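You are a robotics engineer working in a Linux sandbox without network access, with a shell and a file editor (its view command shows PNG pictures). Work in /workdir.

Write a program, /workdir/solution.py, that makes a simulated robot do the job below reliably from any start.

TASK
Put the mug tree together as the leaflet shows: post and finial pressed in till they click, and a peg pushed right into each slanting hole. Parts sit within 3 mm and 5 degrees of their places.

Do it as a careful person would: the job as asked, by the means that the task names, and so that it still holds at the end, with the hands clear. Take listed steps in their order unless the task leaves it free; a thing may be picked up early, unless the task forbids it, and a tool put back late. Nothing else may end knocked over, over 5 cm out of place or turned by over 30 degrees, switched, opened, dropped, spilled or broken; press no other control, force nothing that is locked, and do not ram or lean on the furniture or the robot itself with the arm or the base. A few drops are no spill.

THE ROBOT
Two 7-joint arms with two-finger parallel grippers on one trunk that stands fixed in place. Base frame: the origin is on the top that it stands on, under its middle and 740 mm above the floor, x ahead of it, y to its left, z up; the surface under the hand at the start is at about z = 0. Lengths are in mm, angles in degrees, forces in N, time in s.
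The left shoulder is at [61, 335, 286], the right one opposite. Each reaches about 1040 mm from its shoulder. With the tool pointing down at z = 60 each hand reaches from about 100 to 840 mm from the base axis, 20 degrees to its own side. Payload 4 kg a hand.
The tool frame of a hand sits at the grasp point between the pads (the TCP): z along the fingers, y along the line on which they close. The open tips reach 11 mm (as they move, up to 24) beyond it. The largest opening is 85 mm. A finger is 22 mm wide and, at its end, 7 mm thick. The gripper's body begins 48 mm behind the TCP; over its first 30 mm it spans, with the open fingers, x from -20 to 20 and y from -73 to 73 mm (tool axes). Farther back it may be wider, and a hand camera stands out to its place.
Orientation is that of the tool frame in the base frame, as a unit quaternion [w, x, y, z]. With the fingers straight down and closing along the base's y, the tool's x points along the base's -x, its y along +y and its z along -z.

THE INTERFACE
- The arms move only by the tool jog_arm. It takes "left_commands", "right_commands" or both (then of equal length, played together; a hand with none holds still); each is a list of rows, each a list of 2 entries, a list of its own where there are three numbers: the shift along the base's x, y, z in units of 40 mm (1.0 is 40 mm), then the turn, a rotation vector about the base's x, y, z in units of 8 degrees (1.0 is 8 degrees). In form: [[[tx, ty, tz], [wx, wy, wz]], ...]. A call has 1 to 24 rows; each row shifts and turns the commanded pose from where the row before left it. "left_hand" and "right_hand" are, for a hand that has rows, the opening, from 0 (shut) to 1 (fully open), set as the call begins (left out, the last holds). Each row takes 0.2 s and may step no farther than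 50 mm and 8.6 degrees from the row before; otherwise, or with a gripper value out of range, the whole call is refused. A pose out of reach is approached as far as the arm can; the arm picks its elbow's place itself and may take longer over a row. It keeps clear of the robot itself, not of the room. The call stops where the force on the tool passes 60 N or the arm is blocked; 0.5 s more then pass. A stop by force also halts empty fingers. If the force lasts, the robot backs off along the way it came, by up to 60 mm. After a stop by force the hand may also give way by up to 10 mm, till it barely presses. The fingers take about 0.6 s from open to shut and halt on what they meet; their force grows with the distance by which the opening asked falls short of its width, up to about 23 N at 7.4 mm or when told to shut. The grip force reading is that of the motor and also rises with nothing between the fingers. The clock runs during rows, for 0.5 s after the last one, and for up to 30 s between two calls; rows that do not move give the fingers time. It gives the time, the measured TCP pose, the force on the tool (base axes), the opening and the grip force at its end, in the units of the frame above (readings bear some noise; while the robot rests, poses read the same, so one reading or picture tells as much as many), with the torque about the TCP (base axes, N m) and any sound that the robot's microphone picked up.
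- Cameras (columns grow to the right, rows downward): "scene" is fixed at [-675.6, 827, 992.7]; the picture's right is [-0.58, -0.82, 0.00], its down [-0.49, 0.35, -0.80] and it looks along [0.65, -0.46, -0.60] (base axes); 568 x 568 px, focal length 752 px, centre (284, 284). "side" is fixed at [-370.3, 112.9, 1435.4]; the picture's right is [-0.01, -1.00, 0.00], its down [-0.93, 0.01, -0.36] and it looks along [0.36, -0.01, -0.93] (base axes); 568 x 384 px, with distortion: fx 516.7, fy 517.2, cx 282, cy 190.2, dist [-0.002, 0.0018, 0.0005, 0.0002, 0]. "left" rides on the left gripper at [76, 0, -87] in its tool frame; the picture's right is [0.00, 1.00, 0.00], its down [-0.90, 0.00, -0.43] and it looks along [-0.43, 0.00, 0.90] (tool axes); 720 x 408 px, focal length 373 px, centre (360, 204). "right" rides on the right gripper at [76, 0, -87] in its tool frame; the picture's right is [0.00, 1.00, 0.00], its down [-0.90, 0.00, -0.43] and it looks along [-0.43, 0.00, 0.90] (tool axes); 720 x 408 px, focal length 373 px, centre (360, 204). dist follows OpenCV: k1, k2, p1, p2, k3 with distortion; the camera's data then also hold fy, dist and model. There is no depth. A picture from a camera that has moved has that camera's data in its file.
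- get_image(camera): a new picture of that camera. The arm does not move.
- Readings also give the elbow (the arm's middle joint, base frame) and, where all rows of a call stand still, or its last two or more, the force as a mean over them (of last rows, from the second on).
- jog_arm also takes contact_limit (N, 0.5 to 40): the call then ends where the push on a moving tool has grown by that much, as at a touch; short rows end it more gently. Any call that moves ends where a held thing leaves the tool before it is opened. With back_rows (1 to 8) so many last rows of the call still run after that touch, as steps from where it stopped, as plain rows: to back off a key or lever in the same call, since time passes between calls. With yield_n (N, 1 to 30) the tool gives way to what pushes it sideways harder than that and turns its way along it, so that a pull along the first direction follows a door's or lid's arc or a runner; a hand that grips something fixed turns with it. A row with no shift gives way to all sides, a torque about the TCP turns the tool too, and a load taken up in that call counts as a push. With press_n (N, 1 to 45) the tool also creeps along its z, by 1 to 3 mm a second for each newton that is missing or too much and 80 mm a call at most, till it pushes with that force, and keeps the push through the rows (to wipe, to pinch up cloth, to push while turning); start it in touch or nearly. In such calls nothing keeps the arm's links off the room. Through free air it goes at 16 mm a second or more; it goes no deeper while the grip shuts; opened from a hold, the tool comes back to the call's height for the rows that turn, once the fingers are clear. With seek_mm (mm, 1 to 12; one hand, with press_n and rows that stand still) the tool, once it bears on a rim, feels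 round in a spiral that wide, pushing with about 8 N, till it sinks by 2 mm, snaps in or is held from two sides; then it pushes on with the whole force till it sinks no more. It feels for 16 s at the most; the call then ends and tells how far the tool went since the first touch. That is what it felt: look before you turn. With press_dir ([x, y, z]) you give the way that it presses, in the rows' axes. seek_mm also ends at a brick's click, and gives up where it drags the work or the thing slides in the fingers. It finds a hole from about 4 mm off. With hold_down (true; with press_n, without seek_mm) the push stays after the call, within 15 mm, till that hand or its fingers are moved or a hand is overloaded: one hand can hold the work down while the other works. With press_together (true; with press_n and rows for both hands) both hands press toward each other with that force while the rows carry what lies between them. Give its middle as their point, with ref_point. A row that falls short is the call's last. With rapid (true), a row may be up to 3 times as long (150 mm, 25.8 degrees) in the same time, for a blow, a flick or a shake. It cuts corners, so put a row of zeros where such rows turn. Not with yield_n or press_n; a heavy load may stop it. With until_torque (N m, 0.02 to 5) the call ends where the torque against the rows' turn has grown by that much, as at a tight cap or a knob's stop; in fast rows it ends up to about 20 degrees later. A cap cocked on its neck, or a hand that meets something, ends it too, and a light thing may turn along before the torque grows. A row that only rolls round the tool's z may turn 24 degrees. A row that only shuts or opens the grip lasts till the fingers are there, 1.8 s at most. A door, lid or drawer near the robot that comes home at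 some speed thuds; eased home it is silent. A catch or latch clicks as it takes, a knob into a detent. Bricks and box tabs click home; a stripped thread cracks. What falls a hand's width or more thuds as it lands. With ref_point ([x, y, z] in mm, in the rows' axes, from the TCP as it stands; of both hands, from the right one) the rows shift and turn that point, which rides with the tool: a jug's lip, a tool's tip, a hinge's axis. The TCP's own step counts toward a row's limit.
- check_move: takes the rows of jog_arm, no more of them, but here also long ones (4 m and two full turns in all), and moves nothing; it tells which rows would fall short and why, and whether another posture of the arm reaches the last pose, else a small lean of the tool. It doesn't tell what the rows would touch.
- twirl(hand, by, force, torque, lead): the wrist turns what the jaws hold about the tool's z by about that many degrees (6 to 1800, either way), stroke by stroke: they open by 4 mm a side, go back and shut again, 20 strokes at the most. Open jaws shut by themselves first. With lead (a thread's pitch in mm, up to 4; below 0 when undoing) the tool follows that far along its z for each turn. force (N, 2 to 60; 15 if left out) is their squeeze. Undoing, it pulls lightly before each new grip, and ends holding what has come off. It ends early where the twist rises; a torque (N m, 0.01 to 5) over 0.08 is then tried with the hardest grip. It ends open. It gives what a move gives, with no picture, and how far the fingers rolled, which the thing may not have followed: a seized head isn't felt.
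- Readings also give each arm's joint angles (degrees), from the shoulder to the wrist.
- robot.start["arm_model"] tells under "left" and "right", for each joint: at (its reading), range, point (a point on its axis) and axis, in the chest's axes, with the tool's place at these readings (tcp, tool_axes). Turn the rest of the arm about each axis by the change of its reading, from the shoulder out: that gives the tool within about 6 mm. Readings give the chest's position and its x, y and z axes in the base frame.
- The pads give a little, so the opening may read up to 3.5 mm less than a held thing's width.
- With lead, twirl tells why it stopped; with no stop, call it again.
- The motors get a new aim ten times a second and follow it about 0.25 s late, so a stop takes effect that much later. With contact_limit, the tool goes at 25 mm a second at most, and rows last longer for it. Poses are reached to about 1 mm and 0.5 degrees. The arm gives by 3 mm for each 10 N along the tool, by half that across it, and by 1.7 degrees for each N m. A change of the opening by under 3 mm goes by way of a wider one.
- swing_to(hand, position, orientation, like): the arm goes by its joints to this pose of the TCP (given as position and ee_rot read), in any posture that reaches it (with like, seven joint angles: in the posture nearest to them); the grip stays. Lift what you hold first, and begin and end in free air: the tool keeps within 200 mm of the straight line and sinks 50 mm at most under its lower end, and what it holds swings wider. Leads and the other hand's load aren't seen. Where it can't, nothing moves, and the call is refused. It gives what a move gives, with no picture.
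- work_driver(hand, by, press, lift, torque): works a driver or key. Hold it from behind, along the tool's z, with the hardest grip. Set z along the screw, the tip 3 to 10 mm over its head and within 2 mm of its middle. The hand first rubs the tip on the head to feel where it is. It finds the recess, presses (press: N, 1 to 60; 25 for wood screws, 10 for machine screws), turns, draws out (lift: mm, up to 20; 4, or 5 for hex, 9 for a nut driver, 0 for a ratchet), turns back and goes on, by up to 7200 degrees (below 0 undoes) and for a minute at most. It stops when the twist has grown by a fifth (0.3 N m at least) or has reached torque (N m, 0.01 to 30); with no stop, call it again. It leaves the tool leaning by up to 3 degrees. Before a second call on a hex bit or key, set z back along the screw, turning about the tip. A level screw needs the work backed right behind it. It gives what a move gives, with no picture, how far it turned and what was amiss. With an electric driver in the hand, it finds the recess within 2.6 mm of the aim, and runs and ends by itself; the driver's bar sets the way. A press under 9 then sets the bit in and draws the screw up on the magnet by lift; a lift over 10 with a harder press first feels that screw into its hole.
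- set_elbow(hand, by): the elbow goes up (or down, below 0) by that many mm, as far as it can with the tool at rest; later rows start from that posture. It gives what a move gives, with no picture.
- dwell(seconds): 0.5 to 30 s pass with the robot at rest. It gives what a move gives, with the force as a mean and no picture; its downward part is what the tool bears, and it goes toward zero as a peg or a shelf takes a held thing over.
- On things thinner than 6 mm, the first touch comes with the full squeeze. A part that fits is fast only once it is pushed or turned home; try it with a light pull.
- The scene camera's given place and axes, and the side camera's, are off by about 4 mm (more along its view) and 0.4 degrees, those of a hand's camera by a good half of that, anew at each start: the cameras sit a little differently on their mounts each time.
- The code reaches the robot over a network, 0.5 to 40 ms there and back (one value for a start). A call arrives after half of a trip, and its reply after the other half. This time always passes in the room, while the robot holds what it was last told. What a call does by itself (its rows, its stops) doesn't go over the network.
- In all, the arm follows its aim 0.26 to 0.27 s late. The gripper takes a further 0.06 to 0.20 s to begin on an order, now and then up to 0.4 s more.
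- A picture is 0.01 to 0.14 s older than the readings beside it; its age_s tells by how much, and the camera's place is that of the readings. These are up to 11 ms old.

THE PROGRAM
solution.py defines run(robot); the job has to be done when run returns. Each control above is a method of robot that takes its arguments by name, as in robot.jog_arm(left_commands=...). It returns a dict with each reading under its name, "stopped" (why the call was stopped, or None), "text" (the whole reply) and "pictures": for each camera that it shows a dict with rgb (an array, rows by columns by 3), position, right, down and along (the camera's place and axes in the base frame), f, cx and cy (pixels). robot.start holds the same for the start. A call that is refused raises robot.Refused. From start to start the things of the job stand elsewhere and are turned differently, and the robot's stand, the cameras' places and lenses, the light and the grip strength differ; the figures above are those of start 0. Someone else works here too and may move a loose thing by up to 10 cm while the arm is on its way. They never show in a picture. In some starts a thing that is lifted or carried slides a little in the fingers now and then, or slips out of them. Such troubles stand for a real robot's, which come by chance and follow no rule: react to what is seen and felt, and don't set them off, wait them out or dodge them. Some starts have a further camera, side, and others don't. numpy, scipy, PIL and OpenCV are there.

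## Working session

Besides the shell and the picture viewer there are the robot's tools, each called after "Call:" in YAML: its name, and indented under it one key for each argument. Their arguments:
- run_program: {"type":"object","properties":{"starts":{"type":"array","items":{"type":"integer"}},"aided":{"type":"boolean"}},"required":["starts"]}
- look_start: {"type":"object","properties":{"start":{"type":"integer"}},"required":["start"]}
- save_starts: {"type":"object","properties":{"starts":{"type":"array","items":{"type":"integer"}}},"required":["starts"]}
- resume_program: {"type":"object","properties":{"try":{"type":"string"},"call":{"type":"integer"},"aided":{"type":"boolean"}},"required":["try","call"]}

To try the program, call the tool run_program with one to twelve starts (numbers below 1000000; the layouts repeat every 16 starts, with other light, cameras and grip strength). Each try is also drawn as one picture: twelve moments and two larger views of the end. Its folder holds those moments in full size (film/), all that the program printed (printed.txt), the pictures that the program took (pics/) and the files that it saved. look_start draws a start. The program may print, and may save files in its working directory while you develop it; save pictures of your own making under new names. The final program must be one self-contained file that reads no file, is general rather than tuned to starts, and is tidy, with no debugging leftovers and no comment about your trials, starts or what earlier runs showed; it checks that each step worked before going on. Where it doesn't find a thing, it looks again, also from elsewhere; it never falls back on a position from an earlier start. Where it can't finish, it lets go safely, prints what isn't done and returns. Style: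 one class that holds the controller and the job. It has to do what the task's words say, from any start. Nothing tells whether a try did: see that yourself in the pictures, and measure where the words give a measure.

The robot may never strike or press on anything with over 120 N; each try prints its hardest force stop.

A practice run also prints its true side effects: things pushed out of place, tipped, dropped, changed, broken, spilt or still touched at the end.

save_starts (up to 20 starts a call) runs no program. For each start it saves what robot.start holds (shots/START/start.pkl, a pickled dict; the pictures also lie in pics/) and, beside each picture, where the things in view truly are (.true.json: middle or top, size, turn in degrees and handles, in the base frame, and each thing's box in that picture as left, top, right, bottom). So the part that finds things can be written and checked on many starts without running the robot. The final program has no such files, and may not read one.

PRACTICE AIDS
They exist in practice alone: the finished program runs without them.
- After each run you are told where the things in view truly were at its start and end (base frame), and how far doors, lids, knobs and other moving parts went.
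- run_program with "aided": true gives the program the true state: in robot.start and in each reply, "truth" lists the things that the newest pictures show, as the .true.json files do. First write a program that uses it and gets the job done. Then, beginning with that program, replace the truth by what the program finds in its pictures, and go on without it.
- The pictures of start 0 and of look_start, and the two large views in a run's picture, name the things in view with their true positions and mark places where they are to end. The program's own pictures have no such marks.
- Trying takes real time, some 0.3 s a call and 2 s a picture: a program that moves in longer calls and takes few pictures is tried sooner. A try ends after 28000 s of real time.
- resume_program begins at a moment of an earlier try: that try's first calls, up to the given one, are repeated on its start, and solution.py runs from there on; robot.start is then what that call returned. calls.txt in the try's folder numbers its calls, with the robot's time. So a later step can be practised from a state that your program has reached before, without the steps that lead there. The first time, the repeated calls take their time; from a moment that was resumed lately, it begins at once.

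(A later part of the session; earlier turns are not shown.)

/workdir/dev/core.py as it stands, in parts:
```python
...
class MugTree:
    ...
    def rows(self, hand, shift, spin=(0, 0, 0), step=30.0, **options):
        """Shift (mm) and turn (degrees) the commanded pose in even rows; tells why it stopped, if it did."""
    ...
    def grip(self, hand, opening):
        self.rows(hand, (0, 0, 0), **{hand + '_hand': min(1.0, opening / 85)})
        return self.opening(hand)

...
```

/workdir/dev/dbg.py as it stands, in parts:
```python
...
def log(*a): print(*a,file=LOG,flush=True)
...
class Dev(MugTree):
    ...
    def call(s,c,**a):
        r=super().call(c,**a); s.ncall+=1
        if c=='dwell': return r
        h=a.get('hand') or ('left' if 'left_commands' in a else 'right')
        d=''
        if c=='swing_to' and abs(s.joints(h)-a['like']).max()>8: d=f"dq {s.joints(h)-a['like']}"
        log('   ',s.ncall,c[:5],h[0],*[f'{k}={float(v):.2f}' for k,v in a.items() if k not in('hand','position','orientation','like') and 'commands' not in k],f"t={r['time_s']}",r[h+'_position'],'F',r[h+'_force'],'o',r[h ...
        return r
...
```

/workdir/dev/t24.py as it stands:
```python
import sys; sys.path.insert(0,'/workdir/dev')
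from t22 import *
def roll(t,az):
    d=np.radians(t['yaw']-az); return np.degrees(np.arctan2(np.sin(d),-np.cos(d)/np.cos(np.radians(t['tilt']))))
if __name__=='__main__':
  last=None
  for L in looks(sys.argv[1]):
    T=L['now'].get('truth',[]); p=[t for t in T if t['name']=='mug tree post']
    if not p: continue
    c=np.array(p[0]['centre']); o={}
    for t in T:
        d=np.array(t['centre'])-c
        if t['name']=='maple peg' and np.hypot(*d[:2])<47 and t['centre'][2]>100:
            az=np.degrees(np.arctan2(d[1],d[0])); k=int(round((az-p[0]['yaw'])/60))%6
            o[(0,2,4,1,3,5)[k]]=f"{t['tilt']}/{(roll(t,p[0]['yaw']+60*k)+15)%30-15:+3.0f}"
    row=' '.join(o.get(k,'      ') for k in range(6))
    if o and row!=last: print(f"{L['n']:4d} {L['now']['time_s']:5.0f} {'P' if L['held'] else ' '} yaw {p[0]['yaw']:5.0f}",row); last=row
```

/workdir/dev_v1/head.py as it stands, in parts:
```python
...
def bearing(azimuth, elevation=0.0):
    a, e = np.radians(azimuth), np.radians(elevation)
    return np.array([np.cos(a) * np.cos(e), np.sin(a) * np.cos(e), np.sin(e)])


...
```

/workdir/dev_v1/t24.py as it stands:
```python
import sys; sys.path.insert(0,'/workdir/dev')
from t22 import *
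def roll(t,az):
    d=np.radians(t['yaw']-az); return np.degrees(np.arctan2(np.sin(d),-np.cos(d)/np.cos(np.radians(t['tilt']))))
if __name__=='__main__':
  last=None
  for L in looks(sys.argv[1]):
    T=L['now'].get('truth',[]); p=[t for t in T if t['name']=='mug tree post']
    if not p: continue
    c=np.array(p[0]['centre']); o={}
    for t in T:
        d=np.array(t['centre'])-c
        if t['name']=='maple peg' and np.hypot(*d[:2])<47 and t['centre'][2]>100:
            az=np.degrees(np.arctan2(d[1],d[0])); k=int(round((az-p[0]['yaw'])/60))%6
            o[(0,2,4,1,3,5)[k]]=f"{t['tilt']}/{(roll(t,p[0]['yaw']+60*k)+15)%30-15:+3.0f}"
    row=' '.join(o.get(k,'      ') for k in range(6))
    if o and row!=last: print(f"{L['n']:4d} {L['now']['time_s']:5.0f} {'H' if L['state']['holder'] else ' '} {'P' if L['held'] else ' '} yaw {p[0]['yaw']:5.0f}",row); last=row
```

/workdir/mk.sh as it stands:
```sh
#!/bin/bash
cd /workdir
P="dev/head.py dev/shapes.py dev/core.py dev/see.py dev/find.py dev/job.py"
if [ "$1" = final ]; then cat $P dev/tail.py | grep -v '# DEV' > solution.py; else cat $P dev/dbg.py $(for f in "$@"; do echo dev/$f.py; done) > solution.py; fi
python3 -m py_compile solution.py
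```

```bash
cd /workdir && grep -n "def slide" -A32 dev_v1/job.py | head -80; grep -n "def press" -A25 dev_v1/job.py | head -60; for f in dev/e[1-8].py; do echo "== $f"; cat $f | cut -c1-220; done
```

```text
== dev/e1.py
def run(robot):
    s=Dev(robot); s.true_world()
    D=lambda p: pose(p,-Z,-X)
    for p in ([232,-100,330],[232,-262,330],[232,-262,198]): s.jog('right',D(p),1)
    s.grip('right',0)
    for p in ([232,-262,250],[175,17,250],[175,17,225]): s.jog('right',D(p),1)
    s.rows('right',[0,0,-28],step=6); s.grip('right',85); s.jog('right',D([175,17,330]))
    s.balls['post']=rod([175,17,20],[175,17,230],21)
    s.reach_any('right',[D([300,-250,400])])
    for h,azs in (('left',(20,50,80,110,140)),('right',(-10,-40,-70,-130))):
        for az in azs:
            for z,el,d in ((150,35,230),):
                c=[(az+a,el+e,d+dd,up) for a in (0,-8,8) for e in (0,10,20,30) for dd in(0,-50) for up in (Z,-Z)]
                t=time.time()
                k=s.reach_any(h,[s.viewpoint(h,np.array([175,17,z]),bearing(a,e),dd,up) for a,e,dd,up in c],np.array([abs(a-az)/20+abs(e-el)/10 for a,e,_,_ in c]),15)
                log('view',h,az,None if k is None else c[k],time.time()-t)
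                if k is not None: s.call('dwell',seconds=0.5); s.pic(h)
        s.reach_any(h,[D([300,300 if h=='left' else -250,400])])
    log(tr(s.now))
== dev/e2.py
def run(robot):
    s=Dev(robot); shots=[]
    def shot(c,p=None):
        if p is None:
            if c in HANDS: s.call('dwell',seconds=0.5)
            p=s.pic(c)
        shots.append((c,p,{k:v for k,v in s.now.items() if k not in('pictures','arm_model')}))
    for c,p in robot.start['pictures'].items(): shot(c,p)
    foot=np.array([t for t in robot.start['truth'] if 'foot' in t['name']][0]['centre'])
    for h in HANDS: s.jog(h,shifted(s.tool(h),(0,0,max(10,400-s.tool(h)[2,3]))),10,45)
    b=np.vstack([s.arm_balls(h) for h in HANDS])
    s.solids['side wall']=np.array([[0,1.,0,min(-530,(b[:,1]-b[:,3]).min()-30)]]); s.solids['front wall']=np.array([[-1.,0,0,-600]])
    def overhead(h):
        y=300 if h=='left' else -300
        c=[pose([x,y,520],bearing(180,-e),-X) for x in (280,240) for e in (80,85,90)]+[pose([x,y,520],bearing(0,-e),X) for x in (200,240) for e in (75,85)]
        k=s.reach_any(h,c); log('overhead',h,k)
    for h in HANDS: overhead(h)
    for h in HANDS: shot(h)
    shot('scene')
    if 'side' in robot.start['pictures']: shot('side')
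    s.solids['side wall']=np.array([[0,1.,0,-545 if foot[1]>-300 else -1045]])
    for h in HANDS:
        if foot[1]<-300 and h=='left':
            s.reach_any('right',[pose([350,-700,450],-Z,bearing(a)) for a in range(0,360,45)])
        home=s.joints(h); done=[s.tool(h)]
        for i in range(5):
            c=[s.viewpoint(h,np.array([foot[0]+30,np.clip(foot[1],*(s.arms[h]['points'][0,1]+np.array([-500,500]))),0]),bearing(s.random.uniform(0,360),s.random.uniform(55,85)),s.random.uniform(440,500),bearing(s.random.
            c=[t for t in c if (carry(t,hand_balls(85))@[0,0,1,-1]).min()>290]
            pen=np.array([-min(50,min(np.linalg.norm(gap(t,d)[1]) for d in done))/40-min(30,min(np.degrees(np.arccos(t[:3,2]@d[:3,2])) for d in done))/40 for t in c])
            t=time.time(); k=s.reach_any(h,c,pen); log('view',h,k,time.time()-t)
            if k is not None: done.append(c[k]); shot(h)
        s.swing(h,home)
    pickle.dump(shots,open('shots.pkl','wb'))
== dev/e3.py
def grasp(s_,phi,b): return rigid(turn(Z,phi)@turn(X,180)@turn(Y,-b),(0,0,s_))
def options(s,h,tr,own,skip=(),margin=6,partner=None):
    cl=np.flatnonzero(s.hand_room(h,tr,own,skip,partner).min(1)>margin)
    q,c=s.best_postures(h,tr[cl],own,partner); k=np.argmin(c); log('options',len(cl),np.isfinite(c).sum(),c[k])
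    assert np.isfinite(c[k]); return cl[k],q[k]
def run(robot):
    s=Dev(robot)
    robot.start['truth']=TRUTH; s.true_world(); s.balls.pop('post',None)
    foot=np.array([175,16.5,0]); s.balls['post']=rod(foot+[0,0,20],foot+[0,0,230],20)
    s.reach_any('right',[pose([300,-250,400],-Z,-X)])
    pegs=[n for n in s.balls if n.startswith('peg')]
    log({n:s.balls[n][0] for n in pegs})
    n='peg6'
    F=rigid(at=s.balls[n][0,:3]); b=30
    s.grip('left',34)
    G=np.array([grasp(76,p,b) for p in range(0,360,10)]); at=F@G
    tr_=np.stack([at@rigid(at=(0,0,-60)),at,shifted(at,(0,0,90))],1)
    k,q=options(s,'left',tr_,hand_balls(34),(n,)); s.swing('left',q); s.pic('left')
    s.jog('left',at[k],0.7,10); s.pic('left'); s.grip('left',0); s.pic('left'); del s.balls[n]
    s.jog('left',shifted(at[k],(0,0,30)),3,4); s.jog('left',tr_[k,2]); s.pic('left'); log(tr(s.now,'peg'))
    s.load['left']=carry(np.linalg.inv(G[k]),rod((0,0,5),(0,0,82),8))
    s.reach_any('left',[pose([270,130,380],bearing(-90,-e),Z) for e in (0,10,20,30)],np.arange(4.))
    c=carry(s.tool('left'),[20,0,35.])
    for az in (-10,):
        k=s.reach_any('right',[s.viewpoint('right',c,bearing(az+a,e),d,up) for a in (0,-10) for e in (0,15,30) for d in (170,) for up in (Z,-Z,Y,-Y)],0,10)
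        log('view',k); s.call('dwell',seconds=0.5); s.pic('right'); log(tr(s.now,'peg'))
    s.pic('left')
    s.reach_any('left',[pose([260,200,380],bearing(-90,-e),Z) for e in (20,30,45)])
    A=40; hs=np.array([pose(foot+[0,0,244],-Z,bearing(A+p)) for p in (-90,)]); tr_=np.stack([shifted(hs,(0,0,60)),hs],1)
    s.grip('right',55); k,q=options(s,'right',tr_,hand_balls(55),('post',)); s.swing('right',q); s.pic('right')
    s.jog('right',hs[k],0.7,10); s.grip('right',0); s.pic('right')
    S=pose(foot+[0,0,151]+19*bearing(A),bearing(A,30),Z)
    at=np.array([S@grasp(76,p,b) for p in range(0,360,10)]); u=bearing(A,30)
    tr_=np.stack([shifted(at,30*u),shifted(at,-14*u)],1)
    k,q=options(s,'left',tr_,hand_balls(25)); s.swing('left',q); s.jog('left',tr_[k,0],1.0)
    s.call('dwell',seconds=0.5); s.pic('left'); s.pic('right'); log(tr(s.now))
    s.jog('left',shifted(at[k],8*u),1.0,10); s.call('dwell',seconds=0.5); s.pic('left'); s.pic('right'); log(tr(s.now))
== dev/e4.py
def run(robot):
    s=Dev.__new__(Dev); s.robot=robot; s.now=robot.start; s.heard=''
    A=40; u0=bearing(A,30); u=bearing(A,35); w=bearing(A+90); v=np.cross(u,w); M=np.array([u,w,v])
    s.call('dwell',seconds=0.5); T0=s.tool('left')
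    tip=T0[:3,3]-76*u0; mouth=np.array([174.7,16.8,151.5])+19*bearing(A)
    T0=rigid(turn(w,-5),mouth+8*u+0.4*w+0.3*v)@rigid(at=-tip)@T0; p0=T0[:3,3]
    def rep(n=''):
        s.pic('right'); r=s.call('dwell',seconds=0.5); print('d',n,M@(s.tool('left')[:3,3]-p0),'F',M@s.now['left_force'],s.heard,[x[1:] for x in tr(r) if x[1][2]>100],file=LOG)
    still=[[[0,0,0],[0,0,0]]]
    s.call('jog_arm',right_commands=still*5,press_n=12,hold_down=True)
    s.jog('left',T0,0.6); rep('start'); s.pic('left')
    s.rows('left',-21*u,step=2); rep('in')
    for k in range(10):
        s.rows('left',-1.5*u); rep('more')
        if s.now['left_force']@u>11: break
    for k in range(7): s.rows('left',1.5*u); rep('pull')
    s.rows('left',-9*u,step=2); rep('in')
    s.grip('left',34); rep('open'); s.rows('left',-40*s.tool('left')[:3,2],step=10); rep('away'); s.pic('left')
    s.call('dwell',seconds=5); rep('later')
    s.rows('right',(0,0,4)); s.rows('right',(0,0,0),(0,0,-90)); rep('turned')
== dev/e5.py
def run(robot):
    s=Dev(robot)
    robot.start['truth']=TRUTH; s.true_world(); s.balls.pop('post',None)
    foot=np.array([175,16.5,0]); s.balls['post']=rod(foot+[0,0,20],foot+[0,0,230],20)
    F=rigid(at=(0,-144,0)); h='right'
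    s.grip(h,50)
    B=[(p,b) for p in range(0,360,10) for b in (0,15,30)]
    G=np.array([grasp(44,p,b) for p,b in B]); at=F@G
    tr_=np.stack([at@rigid(at=(0,0,-60)),at,shifted(at,(0,0,90))],1)
    k,q=options(s,h,tr_,hand_balls(50),(),4); log(B[k]); s.swing(h,q); s.pic(h)
    s.jog(h,at[k],1,10); s.pic(h); s.grip(h,0)
    s.jog(h,tr_[k,2]); s.pic(h)
    s.load[h]=carry(np.linalg.inv(G[k]),[(0,0,8,8),(0,0,30,15)]); b=B[k][1]
    S=rigid(at=foot+[0,0,246]); at=np.array([S@grasp(44,p,b) for p in range(0,360,10)])
    tr_=np.stack([shifted(at,(0,0,35)),shifted(at,(0,0,-14))],1)
    k,q=options(s,h,tr_,hand_balls(30),('post',)); s.swing(h,q); s.jog(h,tr_[k,0],1.0); s.pic(h)
    watch(s,'left',foot+[0,0,290],(20,40),(0,10,20),170); log(tr(s.now))
    watch(s,'left',foot+[0,0,290],(90,110),(0,10,20),170); log(tr(s.now))
    s.jog(h,shifted(at[k],(0,0,5)),1.0,10); s.pic('left'); log(tr(s.now))
    for i in range(16):
        s.rows(h,(0,0,-1.5)); s.call('dwell',seconds=0.5); log('d',s.now[h+'_position'],s.now[h+'_force'],s.heard)
        if s.now[h+'_force'][2]>20: break
    s.pic('left'); s.grip(h,50); s.jog(h,s.tool(h)@rigid(at=(0,0,-60))); s.pic('left'); s.pic(h); log(tr(s.now))
== dev/e6.py
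def run(robot):
    s=Dev(robot)
    A=40; u=bearing(A,35); w=bearing(A+90); v=np.cross(u,w); M=np.array([u,w,v])
    mouth=np.array([174.7,16.8,151.5])+19*bearing(A)
    def rep(n=''):
        s.pic('right'); r=s.call('dwell',seconds=0.5); print('d',n,M@(s.tool('left')[:3,3]-mouth),'F',M@s.now['left_force'],s.heard,[x[1:] for x in tr(r) if x[1][2]>100],file=LOG)
    rep('start')
    s.grip('left',0)
    T=s.tool('left'); end=mouth+(89-17.4)*bearing(A+2,30)
    goal=pose(end+(24+8)*u,-u,T[:3,0])
    s.jog('left',shifted(T,30*u),3); s.jog('left',shifted(goal,20*u),2); s.jog('left',goal,1); rep('before'); s.pic('left')
    s.rows('left',-7*u,step=2); rep('touch')
    s.rows('left',-4*u,step=2); rep('more')
    for k in range(5): s.rows('left',1.7*v-0.6*w); rep('up')
    for k in range(12):
        s.rows('left',-2.5*u+0.4*v); rep('more')
        if s.now['left_force']@u>40: break
    s.call('dwell',seconds=2); rep('wait')
    s.rows('left',30*u,step=5); rep('away')
== dev/e7.py
RESUME='/workdir/runs/022_start0/ck42.gz'
def assemble(s):
    R=turn(Z,7); n=R@np.array([-np.cos(np.radians(27)),0,np.sin(np.radians(27))]); up=R@np.array([np.sin(np.radians(27)),0,np.cos(np.radians(27))]); rt=R@-Y
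    c=np.array([427,-17,133.])
    for u,v,d in ((52,-50,190),(155,-50,190),(52,-80,190),(52,45,170),(155,45,170),(-155,-50,190)):
        t=c+u*rt+v*up; h='right' if u>0 else 'left'
        tools=[viewpoint(t+d*unit(n+a*up+b*rt),t,w) for w in (up,-up,rt,-rt) for a in(0,0.2,0.4,0.7) for b in(-.2,0,.2)]
        pen=[a*3+abs(b)*3 for w in range(4) for a in(0,0.2,0.4,0.7) for b in(-.2,0,.2)]
        try:
            if h=='left': s.park('right')
            s.swing_to_best(h,*(lambda j,c:(j,c+pen))(*s.rate(h,np.array(tools)[:,None],s.riders(h),2)),'x'); s.look(h)
        except Failed as e: print(e)
Dev.assemble=assemble
== dev/e8.py
RESUME='/workdir/runs/022_start0/ck491.gz'
def joint(s,views,steps):
    B=[dict(s.tree_body(0.05),doubt=np.array((2,2,.2,.05,.05,.01)))]
    for st in steps:
        seat=s.seat(st)@rigid(turn(Y,-5)); B.append(body(PEG,seat,seat,(1,1,1,3,3,.01)))
    s.quiet=1; vs=[s.veiled(v,carry(s.tree,TRUNK['balls'])*(1,1,1,0.9)) for v in views]; fr,sh=s.fit(vs,B[1:],(4,3,1.5,0.8,0.8)); s.quiet=0
    for st,F,h,k in zip(steps,fr,sh,range(9)):
        R=np.linalg.inv(s.seat(st))@F
        log('P',f"{s.now['time_s']:.0f}",st,R[:3,3].round(2),np.degrees(R[:2,2]).round(2),f'ang {np.degrees(np.arccos(R[2,2])):.2f} sh {h:.2f} sd',s.dbg['sd'][15+7*k:17+7*k])
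    log('T',[(t['centre'][2],t['yaw'],t['tilt']) for t in s.now['truth'] if t['name']=='maple peg'])
def assemble(s):
    s.done.add('finial'); s.loose={}; s.balls={k:v for k,v in s.balls.items() if k in('mast','tree')}
    s.set_tree(pose((177.3,18.5,0),Z,bearing(14)))
    views=[]
    for h in HANDS:
        for z in (130,210,170):
            views.append(s.watch(h,s.tree[:3,3]+z*Z,270,views[-2:]))
        s.park(h)
    yaw=s.tree[:3,0]; s.locate_tree(views,learn=True); s.set_tree(pose(s.tree[:3,3],Z,yaw))
    joint(s,views,PEG_STEPS)
    v=[]
    for h in HANDS: v.append(s.watch(h,s.tree[:3,3]+170*Z,300,v))
    for k in range(8):
        joint(s,[s.look(h) for h in HANDS],PEG_STEPS); s.call('dwell',seconds=(1,1,3,10,30,30,30,1)[k])
Dev.assemble=assemble
```

```bash
cd /workdir && for d in runs/01[0-9]_start* runs/02[01]_start*; do if grep -q "^d " $d/log.txt 2>/dev/null; then echo "== $d"; grep "^d " $d/log.txt | cut -c1-170; fi; done; ls dev_v1; grep -n "def \|force" dev_v1/job.py | sed -n 1,60p
```

```text
== runs/012_start0
d [-2.12 -0.52  0.07] F [ 0.06 -0.92  0.08] FR [-0.98  0.41  0.22] 
d [-2.97 -0.53  0.44] F [ 0.08 -0.01  0.42] FR [-0.47  0.16  0.5 ] 
d [-5.86 -0.67  0.38] F [-0.54 -0.32 -0.15] FR [-0.75 -0.91 -0.03] 
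d [-7.61 -0.86  0.01] F [-0.33 -0.28 -0.62] FR [ 0.07  0.79 -0.16] 
d [-9.96 -0.47 -0.02] F [-0.1   0.1  -0.87] FR [-0.78 -0.19 -0.24] 
d [-12.16  -1.     0.21] F [-1.09 -0.23  0.05] FR [-0.15  0.01  1.01] 
d [-13.85  -0.92   0.26] F [ 0.43 -0.3  -0.59] FR [ 0.13 -0.1  -0.65] 
d [-15.58  -0.04  -0.01] F [ 0.58 -0.03  0.01] FR [ 0.38 -0.31  1.17] 
d [-17.4   -0.27   0.34] F [-0.09  0.06 -1.56] FR [0.21 0.35 0.57] 
d [-19.45  -0.97  -0.2 ] F [ 0.15  0.51 -0.08] FR [-0.37  0.86  0.79] 
d [-21.84  -0.31   0.02] F [-1.56  0.52  0.09] FR [-0.1  -0.29  0.06] 
d [-22.91  -0.62   0.53] F [ 0.02  0.33 -1.05] FR [ 0.26  0.25 -0.5 ] 
d [-24.73  -0.96   0.3 ] F [ 2.62 -0.75  0.57] FR [-1.14 -0.06  1.  ] 
d [-25.77  -0.7    0.67] F [ 3.99 -0.63  0.12] FR [-2.8   0.09  1.27] 
== runs/013_start0
d hold [0. 0. 0.] F [-0.35  1.09  0.43] FR [-1.0, -1.6, 7.0]  15.0
d start (0, 0) [0. 0. 0.] F [ 0.39 -0.15  0.93] FR [-0.9, -1.4, 6.2]  15.0
d    end [-12.54  -0.58  -0.38] F [ 0.02 -0.65  0.34] FR [-0.1, -0.1, -0.5]  15.0
d     more [-12.98  -0.92   0.22] F [ 1.09  0.44 -0.17] FR [-0.6, -0.5, -0.7]  15.0
d     more [-15.33  -0.61   0.31] F [-0.52 -0.5  -0.85] FR [0.6, -0.6, -0.2]  14.7
d     more [-16.84  -0.77  -0.21] F [-0.35  0.41 -0.26] FR [0.0, 0.1, 0.3]  14.7
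d     more [-18.34  -0.91   0.31] F [-0.69 -0.32 -0.41] FR [-0.7, -0.6, 1.0]  14.7
d     more [-19.88  -0.24   0.16] F [-0.    1.38  0.81] FR [0.2, -0.1, -0.6]  14.7
d     more [-20.51  -0.5    0.3 ] F [-0.57 -0.11 -0.02] FR [0.2, -0.3, -0.2]  14.7
d start (1, 0) [ 0.35  0.88 -0.09] F [-0.17  0.06 -0.13] FR [-1.2, -1.0, 0.5]  14.7
d    end [-10.23   1.37  -0.44] F [ 0.07 -1.94 -1.08] FR [-0.9, 0.0, 0.7]  14.7
d start (-1, 0) [-0.12 -1.09  0.3 ] F [-0.58 -0.07  0.68] FR [-0.6, -0.1, -0.3]  14.7
d    end [-12.49  -0.87  -0.06] F [ 0.37  0.04 -0.21] FR [-0.5, -1.0, 0.3]  14.7
d start (0, 1) [-0.15 -0.81  0.32] F [ 0.16  0.37 -0.09] FR [0.0, -0.3, 0.7]  14.7
d    end [-12.89  -0.49   0.17] F [ 0.35  0.1  -0.09] FR [-0.7, 0.4, 0.5]  14.7
d start (0, -1) [-0.25 -0.29 -0.2 ] F [-0.57 -0.11 -0.02] FR [-0.3, 0.0, 0.6]  14.7
d    end [-13.36  -0.19   0.67] F [-0.88  0.4  -0.88] FR [-1.1, -0.5, -0.1]  14.7
d start (2, 0) [0.62 2.6  0.11] F [ 0.33 -0.03 -0.42] FR [-0.9, 0.5, 0.9]  14.7
d    end [-24.71   1.46   0.18] F [-1.28  0.09  0.51] FR [0.4, -0.2, -0.2]  14.7
d start (-2, 0) [-0.15 -1.59  0.32] F [-0.47 -0.52 -0.19] FR [0.2, 1.1, 1.2]  14.7
d    end [-9.58 -1.3   0.22] F [-0.65 -0.41 -1.47] FR [-1.0, -1.1, 0.6]  14.7
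d start (0, 2) [ 0.38 -0.04  1.51] F [-0.67 -0.21  0.5 ] FR [0.0, 0.5, 0.5]  14.7
d    end [-26.68   0.44   2.13] F [0.64 0.54 0.21] FR [-0.9, -0.8, -0.2]  14.7
d start (0, -2) [ 0.35  0.41 -2.16] F [-0.07 -0.1  -1.  ] FR [-0.8, 0.1, 0.1]  14.7
d    end [-13.6    0.75  -1.85] F [ 0.61 -1.42 -0.47] FR [0.3, -0.9, 0.3]  14.7
d start (3, 0) [ 0.24  2.51 -0.14] F [ 0.05  0.29 -0.14] FR [0.0, -0.5, 0.1]  14.7
d    end [-11.4    2.84  -0.23] F [-0.4  -0.81 -0.12] FR [-1.5, 0.2, 0.0]  14.7
d start (0, 3) [-0.12  0.75  3.76] F [ 0.04  0.73 -0.37] FR [-0.8, -0.6, 0.3]  14.7
d    end [-26.86   0.44   3.38] F [ 1.06 -0.52 -0.96] FR [-1.9, -0.7, 0.3]  14.7
d start (0, -3) [-0.4  -0.11 -3.12] F [0.74 0.83 0.15] FR [-1.2, 0.2, 0.3]  14.7
d    end [-13.47  -1.13  -2.38] F [ 0.19 -0.27  0.  ] FR [-0.8, 0.4, 0.4]  14.7
d start (-3, 0) [-0.24 -2.92 -0.21] F [-0.51 -1.04  0.07] FR [-1.8, 0.0, 0.4]  14.7
d    end [-11.41  -3.04  -0.57] F [-0.04 -0.85 -0.21] FR [-0.8, -0.5, 0.4]  14.7
== runs/014_start0
d hold [0. 0. 0.] F [0.06 0.56 0.2 ] FR [-1.0, -3.5, 12.8] [175.1, 15.9, 243.9]  15.0
d start (0, 0) [0. 0. 0.] F [-0.43  0.13 -0.44] FR [-1.5, -3.1, 12.7] [175.1, 16.0, 243.9]  15.0
d    end [-13.61  -0.68   0.01] F [-0.18 -0.28 -0.36] FR [-2.1, -3.8, 13.0] [175.1, 16.1, 243.9]  14.4
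d     more [-14.97  -0.84  -0.25] F [ 0.64  0.13 -0.14] FR [-0.4, -3.5, 12.8] [175.1, 16.1, 243.8]  14.4
d     more [-17.46  -0.61   0.03] F [-0.79  0.14  0.22] FR [-1.6, -3.1, 12.6] [175.1, 16.2, 243.8]  14.4
d     more [-18.74  -0.91  -0.38] F [ 0.27 -0.18 -0.27] FR [-2.6, -2.3, 11.5] [175.2, 16.2, 243.8]  14.4
d     more [-21.61  -0.71  -0.22] F [ 0.63 -0.22 -0.36] FR [-1.6, -3.3, 12.9] [175.2, 16.2, 243.8]  14.4
d     more [-22.88  -0.65  -0.42] F [ 1.56 -0.93 -0.44] FR [-0.9, -2.8, 12.6] [175.2, 16.2, 243.8]  14.4
d start (2.5, 0) [-0.24  2.42 -0.56] F [ 0.97 -0.27 -0.21] FR [-0.4, -2.9, 12.3] [175.1, 16.3, 243.9]  14.4
d    end [-11.94   2.11  -0.73] F [ 0.94 -1.63 -0.08] FR [-1.5, -2.8, 12.6] [175.0, 16.4, 243.9]  14.4
d start (-2.5, 0) [-0.19 -2.73  0.34] F [ 0.01  0.45 -0.47] FR [-0.9, -2.3, 11.9] [175.1, 16.4, 243.9]  14.4
d    end [-7.77 -2.52  0.44] F [ 0.44  0.74 -1.52] FR [-0.7, -2.5, 12.4] [175.1, 16.4, 243.9]  14.4
d start (0, -2.5) [-0.47 -0.   -2.38] F [ 0.07  0.01 -0.16] FR [-0.8, -2.1, 12.6] [175.2, 16.5, 243.9]  14.4
d    end [-12.15  -0.23  -2.91] F [ 0.72  1.21 -0.53] FR [-0.2, -2.9, 11.9] [175.1, 16.5, 243.9]  14.4
d start (0, 2.5) [-0.09  0.16  2.71] F [ 0.04  0.22 -0.03] FR [-0.7, -2.2, 12.6] [175.2, 16.6, 243.8]  14.4
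d    end [-25.4    0.03   2.43] F [ 0.22 -0.96 -0.36] FR [-0.4, -1.7, 12.8] [175.1, 16.6, 243.8]  14.4
d start (4, 0) [-0.64  3.92  0.14] F [ 0.37  0.33 -0.44] FR [-2.4, -2.9, 12.7] [175.2, 16.6, 243.8]  14.4
d ['the left tool went since the first touch: [-6.2, 0.5, -0.9]'] 175.8
d    end [-15.62   6.56  -0.22] F [ 7.9  -8.07 -3.06] FR [-4.4, -0.8, 12.4] [173.6, 17.3, 243.8]  14.8
d start (0, -4) [ 0.34  0.26 -3.77] F [ 0.22  0.41 -0.82] FR [-3.7, -1.3, 12.5] [174.1, 17.2, 243.8]  14.5
d ['the left tool went since the first touch: [-13.9, -14.8, -9.4]', 'stopped in row 2 (left hand): it sank and bears again, or is held from two sides; the commanded pose
d    end [-39.32  -2.8   -2.59] F [0.33 0.36 0.5 ] FR [-3.6, -1.9, 12.4] [174.1, 17.2, 243.8]  14.5
d start (-3, 3) [ 0.08 -3.09  2.72] F [-0.02  0.68 -0.91] FR [-2.2, -0.6, 11.9] [174.2, 17.3, 243.6]  14.5
d ['the left tool went since the first touch: [-7.9, -5.7, 1.7]', 'stopped in row 2 (left hand): it sank and bears again, or is held from two sides; the commanded pose is
d    end [-52.1   -3.15   9.29] F [ 0.04 -0.05 -0.37] FR [-2.7, -0.7, 12.7] [174.2, 17.3, 243.6]  14.5
== runs/015_start0
d [175.0, 15.8, 293.3] [0.5, 0.9, 0.2] 
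d [175.1, 15.6, 292.3] [-0.3, -0.2, -0.1] 
d [175.1, 15.9, 290.9] [0.3, -0.1, -0.2] 
d [175.0, 15.9, 288.6] [0.6, -0.7, 0.5] 
d [175.0, 15.9, 287.6] [0.1, 0.1, -0.2] 
d [175.0, 15.8, 285.6] [-0.3, -0.8, 0.3] 
d [175.3, 15.7, 284.5] [0.4, 0.8, -0.8] 
d [175.1, 15.6, 282.9] [0.9, -0.1, 0.0] 
d [175.0, 15.6, 281.9] [0.5, 0.7, 0.4] 
d [175.3, 15.7, 280.4] [1.5, 0.8, 2.5] heard: snap
d [175.4, 15.9, 280.3] [-0.1, -1.4, 5.6] heard: snap
d [175.3, 15.8, 280.3] [1.8, 0.8, 7.0] heard: snap
d [175.2, 15.9, 280.2] [1.3, -0.6, 11.5] heard: snap
d [175.2, 15.9, 280.2] [2.0, -0.2, 14.8] heard: snap
d [175.2, 16.0, 280.0] [0.8, -0.9, 16.1] heard: snap
d [174.9, 16.3, 278.6] [2.2, -1.0, 15.7] heard: snap
== runs/016_start0
d hold [0. 0. 0.] F [0.06 0.56 0.2 ] FR [-1.1, -3.5, 12.7] [175.1, 15.9, 243.9]  15.0
d start (0.5, 1) [0.43 0.28 0.79] F [-0.8   0.21  0.35] FR [-1.6, -3.0, 13.4] [175.1, 16.0, 243.9]  15.0
d    end False [-17.72   0.32   0.88] F [-0.62 -0.01 -0.8 ] FR [-2.0, -2.4, 12.8] [175.1, 16.1, 243.8]  14.5
d     more [-19.43   0.76   0.83] F [-0.12 -0.62 -0.74] FR [-1.9, -2.8, 12.9] [175.1, 16.1, 243.8]  14.5
d     more [-20.9    0.52   0.52] F [-0.82 -0.23 -1.03] FR [-1.6, -3.7, 12.1] [175.2, 16.1, 243.8]  14.5
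d     more [-22.17   0.62   1.02] F [ 1.37 -1.16 -1.95] FR [-0.8, -2.6, 12.2] [175.1, 16.2, 243.8]  14.5
d     more [-23.73   0.65   0.89] F [-0.35  0.31  0.44] FR [-1.1, -3.3, 12.8] [175.1, 16.2, 243.8]  14.5
d     more [-25.54   0.36   1.12] F [ 2.6   0.41 -0.11] FR [-1.1, -2.2, 13.0] [175.1, 16.1, 243.8]  14.5
d     more [-25.54   0.58   1.01] F [ 4.41  0.08 -0.58] FR [-2.0, -3.5, 12.7] [175.0, 16.1, 243.8]  14.5
d     more [-25.69   0.18   1.67] F [ 8.13  0.71 -0.42] FR [-0.8, -3.3, 13.4] [174.9, 16.0, 243.8]  14.5
d     more [-25.55  -0.09   1.59] F [ 9.37 -0.36  0.13] FR [-1.5, -3.3, 12.9] [174.9, 16.0, 243.8]  14.5
d     more [-25.85  -0.46   1.42] F [14.03  0.02  1.02] FR [-1.8, -3.0, 12.7] [174.8, 15.9, 243.8]  14.5
d start (2, 1) [0.02 2.1  0.68] F [ 0.34  0.24 -0.08] FR [-1.1, -2.5, 12.7] [175.1, 16.2, 243.8]  14.5
d    end False [-17.99   1.99   1.27] F [ 0.49 -1.85 -0.75] FR [-1.2, -2.0, 13.4] [175.0, 16.3, 243.9]  14.5
d start (-1, 1) [ 0.24 -0.86  0.55] F [-0.22 -0.5  -0.33] FR [-1.0, -2.1, 12.2] [175.1, 16.4, 243.9]  14.5
d    end False [-13.04  -2.85   0.48] F [11.06  0.4   0.2 ] FR [-1.3, -2.6, 12.8] [174.8, 16.1, 243.9]  14.5
d start (0.5, -0.5) [ 0.11  0.74 -0.53] F [0.32 0.01 0.28] FR [-1.2, -2.0, 12.8] [175.1, 16.4, 243.9]  14.5
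d    end False [-12.92  -0.26  -0.28] F [10.6   0.42  0.69] FR [-1.6, -2.6, 12.0] [174.8, 16.2, 243.8]  14.5
d start (0.5, 3) [0.39 0.81 3.24] F [0.04 0.14 0.09] FR [-1.3, -1.9, 12.8] [175.1, 16.4, 243.8]  14.5
d    end False [-17.65   0.52   3.03] F [ 0.21 -1.42 -1.16] FR [-1.5, -2.6, 12.1] [175.1, 16.5, 243.8]  14.5
d start (-2, 1) [ 0.09 -2.03  1.22] F [ 0.13 -0.21  0.04] FR [-0.9, -2.5, 12.3] [175.1, 16.5, 243.8]  14.5
d    end False [-13.06  -3.46   1.19] F [10.78  1.02  0.25] FR [-1.6, -3.8, 11.9] [174.9, 16.2, 243.8]  14.5
d start (3, 1) [0.13 2.66 0.97] F [-0.13  0.21 -0.04] FR [-1.3, -2.2, 11.8] [175.1, 16.5, 243.8]  14.5
d    end False [-17.67   3.56   1.54] F [-0.46  0.04 -0.08] FR [-2.8, -3.0, 11.8] [175.1, 16.5, 243.8]  14.5
d start (0.5, -1.5) [ 0.16 -0.13 -1.59] F [-0.06  0.85  0.04] FR [-1.6, -2.0, 12.0] [175.1, 16.5, 243.8]  14.5
d    end False [-17.25   0.52  -1.24] F [-0.58  0.59  0.1 ] FR [-1.5, -1.8, 11.8] [175.1, 16.5, 243.8]  14.5
== runs/017_start0
d hold [0. 0. 0.] F [0.06 0.56 0.2 ]  [([224.0, 59.0, 177.0], -162.0, 60), ([175.0, 16.0, 126.0], 160.0, 0)]
d in [-25.32   0.39   2.49] F [ 3.22 -0.25 -0.01]  [([207.0, 44.0, 166.0], -162.0, 58), ([175.0, 16.0, 126.0], 160.0, 0)]
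d up [-25.81   0.43   3.93] F [ 4.56 -1.32 -2.4 ]  [([206.0, 44.0, 166.0], -162.0, 57), ([174.0, 16.0, 126.0], 160.0, 0)]
d up [-25.93  -0.16   5.73] F [ 2.51 -2.32 -2.72]  [([206.0, 43.0, 167.0], -162.0, 56), ([174.0, 16.0, 126.0], 160.0, 0)]
d up [-26.04  -0.51   7.18] F [ 2.17 -2.63 -4.37]  [([206.0, 43.0, 168.0], -162.0, 55), ([174.0, 16.0, 126.0], 160.0, 0)]
d up [-25.87  -0.31   7.66] F [ 2.02 -3.44 -7.17]  [([205.0, 43.0, 168.0], -162.0, 54), ([174.0, 16.0, 126.0], 160.0, 0)]
d up [-26.08  -0.57  10.09] F [ 0.12 -3.8  -7.  ]  [([205.0, 43.0, 169.0], -163.0, 52), ([174.0, 17.0, 126.0], 160.0, 0)]
d up [-26.03  -0.67  10.87] F [ 0.38 -3.54 -9.34]  [([205.0, 43.0, 169.0], -164.0, 52), ([174.0, 17.0, 126.0], 160.0, 0)]
d push [-26.48  -0.36  11.13] F [ 3.76 -2.78 -9.45]  [([204.0, 43.0, 169.0], -163.0, 51), ([173.0, 17.0, 126.0], 160.0, 0)]
d open [-28.72   0.94  14.73] F [ 0.72 -0.16 -0.07]  [([206.0, 47.0, 164.0], -168.0, 61), ([173.0, 17.0, 126.0], 160.0, 0)]
d away [ 5.67 -9.79 32.52] F [-0.24  0.05  0.02]  [([206.0, 47.0, 164.0], -168.0, 61), ([173.0, 17.0, 126.0], 160.0, 0)]
d later [ 5.72 -9.79 32.61] F [-0.17 -0.72 -0.13]  [([206.0, 47.0, 164.0], -168.0, 61), ([174.0, 17.0, 126.0], 160.0, 0)]
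== runs/018_start0
d start [0.28 0.61 0.14] F [ 0.82 -0.16  0.04]  [([222.0, 57.0, 182.0], -159.0, 55), ([175.0, 16.0, 126.0], 160.0, 0)]
d in [-20.41   0.1    0.46] F [-0.74 -0.09 -0.7 ]  [([209.0, 46.0, 170.0], -159.0, 55), ([175.0, 16.0, 126.0], 160.0, 0)]
d more [-21.9    0.77   0.53] F [ 0.18 -1.75 -0.13]  [([208.0, 45.0, 169.0], -159.0, 55), ([175.0, 16.0, 126.0], 160.0, 0)]
d more [-23.84   0.38  -0.06] F [-0.4  -0.94  1.26]  [([207.0, 44.0, 168.0], -159.0, 55), ([175.0, 16.0, 126.0], 160.0, 0)]
d more [-25.11   0.37  -0.27] F [-0.45 -0.18  0.07]  [([206.0, 44.0, 167.0], -160.0, 55), ([175.0, 16.0, 126.0], 160.0, 0)]
d more [-25.4    0.35  -0.19] F [3.8  0.16 0.88]  [([206.0, 43.0, 167.0], -160.0, 55), ([175.0, 16.0, 126.0], 160.0, 0)]
d more [-25.51   0.26   0.01] F [5.12 0.43 0.08]  [([206.0, 43.0, 167.0], -160.0, 55), ([175.0, 16.0, 126.0], 160.0, 0)]
d more [-25.93  -0.41  -0.07] F [ 7.96  0.44 -0.2 ]  [([206.0, 43.0, 167.0], -160.0, 55), ([175.0, 16.0, 126.0], 160.0, 0)]
d more [-26.11  -0.97  -0.42] F [11.2   0.46 -0.15]  [([206.0, 43.0, 167.0], -160.0, 55), ([174.0, 16.0, 126.0], 160.0, 0)]
d pull [-26.11  -0.97  -0.42] F [ 8.54  0.42 -0.49]  [([206.0, 43.0, 167.0], -160.0, 55), ([174.0, 16.0, 126.0], 160.0, 0)]
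d pull [-26.03  -0.64   0.12] F [ 4.89 -0.32 -0.74]  [([206.0, 43.0, 167.0], -161.0, 55), ([175.0, 16.0, 126.0], 160.0, 0)]
d pull [-26.02  -0.7   -0.  ] F [ 3.18 -0.73 -0.76]  [([206.0, 43.0, 167.0], -161.0, 55), ([175.0, 16.0, 126.0], 160.0, 0)]
d pull [-25.81   0.27   0.7 ] F [ 0.88 -0.99 -0.25]  [([206.0, 43.0, 167.0], -161.0, 55), ([175.0, 16.0, 126.0], 160.0, 0)]
d pull [-24.26   0.46   0.59] F [-0.31  0.23  0.58]  [([206.0, 44.0, 168.0], -161.0, 55), ([175.0, 16.0, 126.0], 160.0, 0)]
d pull [-22.89   0.83   0.86] F [ 0.19 -0.19 -0.13]  [([207.0, 45.0, 169.0], -161.0, 55), ([175.0, 17.0, 126.0], 160.0, 0)]
d pull [-21.21   0.81   0.78] F [ 0.64 -0.81  0.04]  [([208.0, 46.0, 170.0], -161.0, 55), ([175.0, 17.0, 126.0], 160.0, 0)]
d in [-25.91   0.16   0.04] F [ 9.1  -0.18 -0.39]  [([206.0, 43.0, 167.0], -161.0, 55), ([175.0, 16.0, 126.0], 160.0, 0)]
d open [-25.69   0.3    0.38] F [-0.07  1.   -0.2 ]  [([207.0, 46.0, 164.0], -170.0, 60), ([175.0, 17.0, 126.0], 160.0, 0)]
d away [ 4.67 -8.95 17.21] F [ 0.29 -0.08  0.53]  [([207.0, 46.0, 164.0], -170.0, 60), ([175.0, 17.0, 126.0], 160.0, 0)]
d later [ 4.73 -8.95 17.29] F [-0.55  0.4  -0.23]  [([207.0, 46.0, 164.0], -170.0, 60), ([175.0, 17.0, 126.0], 160.0, 0)]
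d turned [ 4.98 -9.22 17.36] F [0.62 0.18 0.17]  [([215.0, -3.0, 164.0], 121.0, 61), ([177.0, 17.0, 126.0], 89.0, 0)]
== runs/019_start0
d start [88.83 -9.11 17.64] F [ 0.54 -0.28  0.72]  [([207.0, 46.0, 164.0], -168.0, 61), ([175.0, 17.0, 126.0], 160.0, 0)]
d before [103.32   2.45  -6.79] F [0.01 0.62 0.48]  [([207.0, 46.0, 164.0], -168.0, 61), ([175.0, 17.0, 126.0], 160.0, 0)]
d touch [96.97  2.96 -6.13] F [-0.51  0.7  -0.62]  [([207.0, 46.0, 164.0], -168.0, 61), ([175.0, 17.0, 126.0], 160.0, 0)]
d more [95.62  2.53 -6.52] F [1.3  0.38 1.29]  [([207.0, 46.0, 164.0], -168.0, 61), ([175.0, 17.0, 126.0], 160.0, 0)]
d more [95.38  2.58 -6.48] F [5.59 0.28 0.97]  [([207.0, 46.0, 164.0], -168.0, 61), ([175.0, 17.0, 126.0], 160.0, 0)]
d more [95.33  2.58 -6.56] F [7.06 0.64 1.65]  [([207.0, 46.0, 164.0], -168.0, 61), ([175.0, 17.0, 126.0], 160.0, 0)]
d more [95.29  2.28 -6.42] F [12.04  1.28  3.04]  [([207.0, 46.0, 164.0], -168.0, 61), ([175.0, 17.0, 126.0], 160.0, 0)]
d more [95.12  2.27 -6.42] F [14.91  1.66  3.85]  [([207.0, 46.0, 164.0], -168.0, 61), ([175.0, 17.0, 126.0], 160.0, 0)]
d more [95.03  1.91 -6.48] F [18.68  2.16  4.86]  [([207.0, 45.0, 164.0], -168.0, 61), ([175.0, 17.0, 126.0], 160.0, 0)]
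d more [94.99  1.62 -6.33] F [20.67  2.78  3.84]  [([207.0, 45.0, 164.0], -168.0, 61), ([175.0, 16.0, 126.0], 160.0, 0)]
d more [94.93  1.54 -6.29] F [23.53  2.4   5.5 ]  [([207.0, 45.0, 164.0], -168.0, 61), ([174.0, 16.0, 126.0], 160.0, 0)]
d more [94.77  1.39 -6.3 ] F [27.31  3.52  7.  ]  [([207.0, 45.0, 164.0], -168.0, 61), ([174.0, 16.0, 126.0], 160.0, 0)]
d more [94.32  1.27 -6.1 ] F [29.96  4.49  8.45]  [([207.0, 45.0, 164.0], -168.0, 61), ([174.0, 16.0, 126.0], 160.0, 0)]
d more [94.15  1.19 -5.98] F [33.55  3.52  8.86]  [([207.0, 44.0, 164.0], -168.0, 61), ([174.0, 16.0, 126.0], 160.0, 0)]
d more [94.05  0.97 -6.04] F [35.34  3.47 11.03]  [([207.0, 44.0, 164.0], -168.0, 61), ([174.0, 16.0, 126.0], 160.0, 0)]
d more [93.88  0.8  -5.8 ] F [40.25  3.41 12.22]  [([207.0, 44.0, 164.0], -168.0, 61), ([174.0, 16.0, 126.0], 160.0, 0)]
d away [106.21   2.57  -6.49] F [-0.17 -0.02  0.24]  [([206.0, 45.0, 164.0], -168.0, 61), ([174.0, 16.0, 126.0], 160.0, 0)]
== runs/020_start0
d start [88.83 -9.11 17.64] F [-0.43  0.39  0.18]  [([207.0, 46.0, 164.0], -168.0, 61), ([175.0, 17.0, 126.0], 160.0, 0)]
d before [103.51   2.31  -6.55] F [ 0.74  0.21 -0.4 ]  [([207.0, 46.0, 164.0], -168.0, 61), ([175.0, 17.0, 126.0], 160.0, 0)]
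d touch [96.27  2.27 -6.13] F [0.01 0.62 0.48]  [([207.0, 46.0, 164.0], -168.0, 61), ([175.0, 17.0, 126.0], 160.0, 0)]
d more [95.26  2.64 -6.52] F [ 7.42 -0.29  2.13]  [([207.0, 46.0, 164.0], -168.0, 61), ([175.0, 17.0, 126.0], 160.0, 0)]
d up [95.19  1.94 -5.37] F [ 6.61 -0.07 -0.48]  [([207.0, 45.0, 164.0], -168.0, 60), ([175.0, 17.0, 126.0], 160.0, 0)]
d up [95.36  1.08 -3.65] F [7.54 0.51 0.7 ]  [([207.0, 45.0, 165.0], -167.0, 59), ([175.0, 17.0, 126.0], 160.0, 0)]
d up [95.07  0.13 -1.99] F [ 6.78 -0.12  0.75]  [([207.0, 44.0, 166.0], -167.0, 58), ([175.0, 17.0, 126.0], 160.0, 0)]
d up [95.04 -0.53 -0.14] F [6.03 0.62 0.42]  [([207.0, 43.0, 167.0], -166.0, 56), ([175.0, 17.0, 126.0], 160.0, 0)]
d up [95.15 -1.32  1.62] F [7.45 0.22 0.52]  [([206.0, 43.0, 167.0], -166.0, 55), ([175.0, 17.0, 126.0], 160.0, 0)]
d more [94.99 -0.8   2.22] F [11.94 -0.28 -0.06]  [([206.0, 43.0, 167.0], -166.0, 55), ([174.0, 17.0, 126.0], 160.0, 0)]
d more [94.87 -1.49  1.69] F [18.13  0.65  0.12]  [([206.0, 42.0, 167.0], -166.0, 55), ([174.0, 16.0, 126.0], 160.0, 0)]
d more [94.25 -1.83  2.  ] F [21.2   0.51  0.41]  [([206.0, 42.0, 167.0], -166.0, 55), ([174.0, 16.0, 126.0], 160.0, 0)]
d more [93.52 -2.95  1.9 ] F [24.29 -0.62  0.32]  [([206.0, 41.0, 167.0], -166.0, 56), ([173.0, 15.0, 126.0], 160.0, 0)]
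d more [92.54 -2.94  1.86] F [27.13  1.85  0.54]  [([205.0, 40.0, 167.0], -167.0, 56), ([172.0, 15.0, 126.0], 160.0, 0)]
d more [92.16 -3.34  2.12] F [32.07  1.59  0.01]  [([205.0, 40.0, 167.0], -167.0, 56), ([172.0, 14.0, 126.0], 160.0, 0)]
d more [91.25 -3.62  2.15] F [34.99  1.98  0.65]  [([204.0, 39.0, 166.0], -168.0, 57), ([171.0, 14.0, 126.0], 160.0, 0)]
d more [89.84 -4.    2.04] F [36.83  2.2   0.21]  [([203.0, 38.0, 166.0], -169.0, 58), ([170.0, 12.0, 126.0], 160.0, 0)]
d more [89.34 -4.3   1.78] F [39.48  0.68  0.31]  [([203.0, 38.0, 166.0], -170.0, 58), ([170.0, 12.0, 126.0], 159.0, 0)]
d more [87.23 -4.07  2.52] F [41.97  1.38  1.25]  [([201.0, 36.0, 165.0], -171.0, 58), ([168.0, 10.0, 126.0], 160.0, 0)]
d wait [87.13 -4.21  2.35] F [41.32  3.37  0.37]  [([201.0, 36.0, 165.0], -171.0, 58), ([167.0, 10.0, 126.0], 160.0, 0)]
d away [97.05 -0.9   7.12] F [-0.   -0.01  0.24]  [([204.0, 42.0, 165.0], -170.0, 62), ([170.0, 13.0, 128.0], 160.0, 2)]
base.py
cal0.pkl
ck.py
core.py
core_old.py
data.py
dbg.py
e1.py
e2.py
e3.py
e4.py
e5.py
e6.py
e7.py
e8.py
ex.py
feas.py
find.py
head.py
io_.py
job.py
mont.py
off.py
res.py
see.py
see_old.py
see_sift.py
shapes.py
shapes_old.py
t20.py
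t21.py
t22.py
t23.py
t24.py
tail.py
truth0.py
4:    def free_hands(self):
7:    def overview(self, hand, middle, spread, height, views):
16:    def watch(self, hand, target, distance, views):
29:    def inspect(self):
46:    def survey(self):
82:    def insertions(self, step, hold, tree=None, outs=(FAR,)):
88:    def facing(self, step, azimuth):
93:    def insertion_cost(self, hand, step, hold, own):
98:    def plan_pick(self, hand, step):
126:    def fetch(self, step):
157:    def carried(self, hand):
160:    def measure(self, hand, views, with_tree=False):
177:    def put_back(self, hand):
188:    def clear_shift(self):
198:    def turning(self, start, end, step, way):
206:    def plan_turn(self, hand, step):
234:    def squint(self, step, tools, other):
240:    def turn_tree(self, hand, step):
263:    def let_go_of_tree(self):
269:    def lined_up(self, hand, step, out):
274:    def offer(self, hand, step):
282:    def views_of_hole(self, hand, step, new):
291:    def push(self, hand, step):
295:        rest, self.heard = np.array(self.call('dwell', seconds=0.5)[hand + '_force']), ''
296:        gone = force = 0.0
298:        while 'snap' not in self.heard and gone < travel + 5 and force < (5 if gone < travel - 4 else 14 if clicks else 7):
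299:            if self.rows(hand, 3 * way - 0.6 * aside * (force < 2), step=2):
302:            gone, force = moved @ way, (rest - self.now[hand + '_force']) @ way
304:        self.rows(hand, -max(force - 2, 0) / 2 * way)
305:        return 'snap' in self.heard if clicks else force >= 7 and gone > travel - 3
307:    def insert(self, hand, step):
331:    def draw_out(self, hand, step):
335:    def carry_out(self, step):
360:    def stand_back(self):
377:    def assemble(self):
```

```bash
cd /workdir && python3 dev/t24.py runs/026_start0 | tail -8; sed -n 190,206p runs/026_start0/calls.txt | cut -c1-200; awk '$1>=190 && $1<=206' runs/026_start0/log.txt | grep '^    ' | cut -c1-200; cat dev/t22.py
```

```text
1540  2425 P yaw    90 60/+14 60/-13 60/-12 60/+15 55/ -5 60/-13
1544  2427   yaw    90 60/+14 60/-13 60/-12 60/+15 60/-13 60/-13
1552  2435 P yaw    90 60/-14 60/-12 59/-12 60/-15 55/ +0 60/-12
1556  2438   yaw    90 60/-14 60/-13 60/-12 60/-15 58/ -3 60/-13
1577  2469 P yaw    90 60/-14 60/-13 60/-12 60/-15 59/ -4 60/-13
1580  2475 P yaw    90 60/+14 60/-13 60/-12 60/+15 59/ -5 53/ +1
1584  2477   yaw    90 60/+14 60/-13 60/-12 60/+15 59/ -7 59/ +6
1634  2552   yaw    90 60/+14 60/-13 60/-12 60/+15 59/ -8 59/+10
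190 325.5 s dwell
191 325.5 s get_image
192 325.7 s get_image
193 327.1 s jog_arm
194 329.0 s jog_arm
195 330.0 s dwell
196 330.0 s get_image
197 330.3 s get_image
198 333.3 s jog_arm
199 334.3 s dwell
200 334.4 s get_image
201 334.6 s get_image
202 336.0 s jog_arm
203 337.0 s dwell
204 337.0 s get_image
205 337.2 s get_image
206 338.2 s jog_arm
    193 jog_a r t=327.1 [247.4, -35.0, 142.8] F [-0.2, 0.8, 0.9] o 14.7 q [37, 33, -2, 104, -23, 67, 97]  
    194 jog_a r t=329.0 [240.9, -29.6, 138.6] F [-0.2, -0.1, -0.5] o 14.7 q [38, 34, -2, 105, -23, 66, 96]  
    198 jog_a r t=333.3 [232.2, -24.2, 129.3] F [0.5, 0.6, 0.6] o 14.7 q [38, 34, -3, 106, -25, 64, 96]  
    202 jog_a r right_hand=0.42 t=336.0 [231.4, -23.6, 129.3] F [-0.2, -0.3, 0.4] o 36.2 q [38, 34, -3, 106, -25, 64, 96]  
    206 jog_a r right_hand=0.42 t=338.2 [231.5, -23.6, 129.3] F [0.2, 0.8, 0.3] o 36.2 q [38, 34, -3, 106, -25, 64, 96]  
import pickle,sys,numpy as np
def looks(d):
    f=open(d+'/looks.pkl','rb')
    while 1:
        try: yield pickle.load(f)
        except EOFError: return
if __name__=='__main__':
  last=None
  for L in looks(sys.argv[1]):
    T=L['now'].get('truth',[]); p=[t for t in T if t['name']=='mug tree post']
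    if not p: continue
    c=np.array(p[0]['centre']); o=[]
    for t in T:
        d=np.array(t['centre'])-c
        if t['name']=='maple peg' and np.hypot(*d[:2])<47 and t['centre'][2]>100: o.append((int(t['centre'][2]),int(round((np.degrees(np.arctan2(d[1],d[0]))-p[0]['yaw']+30)%360-30)),t['tilt']))
    o.sort()
    if o and [x[2] for x in o]!=last: print(L['n'],L['now']['time_s'],o); last=[x[2] for x in o]
  print([t for t in T if t['name']=='maple peg'][0])
```

```bash
cd /workdir && cat >> dev/dbg.py <<'EOF'
def rolls(r):
    T=r.get('truth',[]); p=[t for t in T if t['name']=='mug tree post']
    if not p: return ''
    c=np.array(p[0]['centre']); o={}
    for t in T:
        d=np.array(t['centre'])-c
        if t['name']=='maple peg' and np.hypot(*d[:2])<47 and t['centre'][2]>100:
            az=np.degrees(np.arctan2(d[1],d[0])); k=int(round((az-p[0]['yaw'])/60))%6; e=np.radians(t['yaw']-p[0]['yaw']-60*k)
            o[(0,2,4,1,3,5)[k]]=f"{t['tilt']}/{(np.degrees(np.arctan2(np.sin(e),-np.cos(e)/np.cos(np.radians(t['tilt']))))+15)%30-15:+3.0f}"
    return f"t={r['time_s']:.0f} yaw {p[0]['yaw']:.0f} "+' '.join(o.get(k,'  --  ') for k in range(6))
EOF
cat > dev/e9.py <<'EOF'
def run(robot):
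    s=Dev.__new__(Dev); s.robot=robot; s.now=robot.start; s.heard=''
    u=bearing(324,35); w=bearing(54); v=np.cross(u,w)
    def rep(n): log('d',n,rolls(s.now),s.now['right_position'],s.now['right_force'])
    def wait(n,k,t):
        for i in range(k): s.call('dwell',seconds=t); rep(n)
    s.call('dwell',seconds=0.5); rep('start')
    wait('held',4,8)
    s.rows('right',3*u); rep('back'); s.rows('right',-1.0*v); rep('side')
    wait('touch',4,8)
    s.rows('right',1.0*v)
    for k in range(3):
        s.rows('right',8*u,step=2); rep('out'); s.rows('right',-8*u,step=2); rep('in')
    s.rows('right',-3*u); rep('home')
    for k in range(3):
        s.grip('right',24); rep('open'); wait('free',1,3); s.grip('right',0); rep('shut'); wait('held',1,3)
EOF
./mk.sh e9
```

```text
(no output)
```

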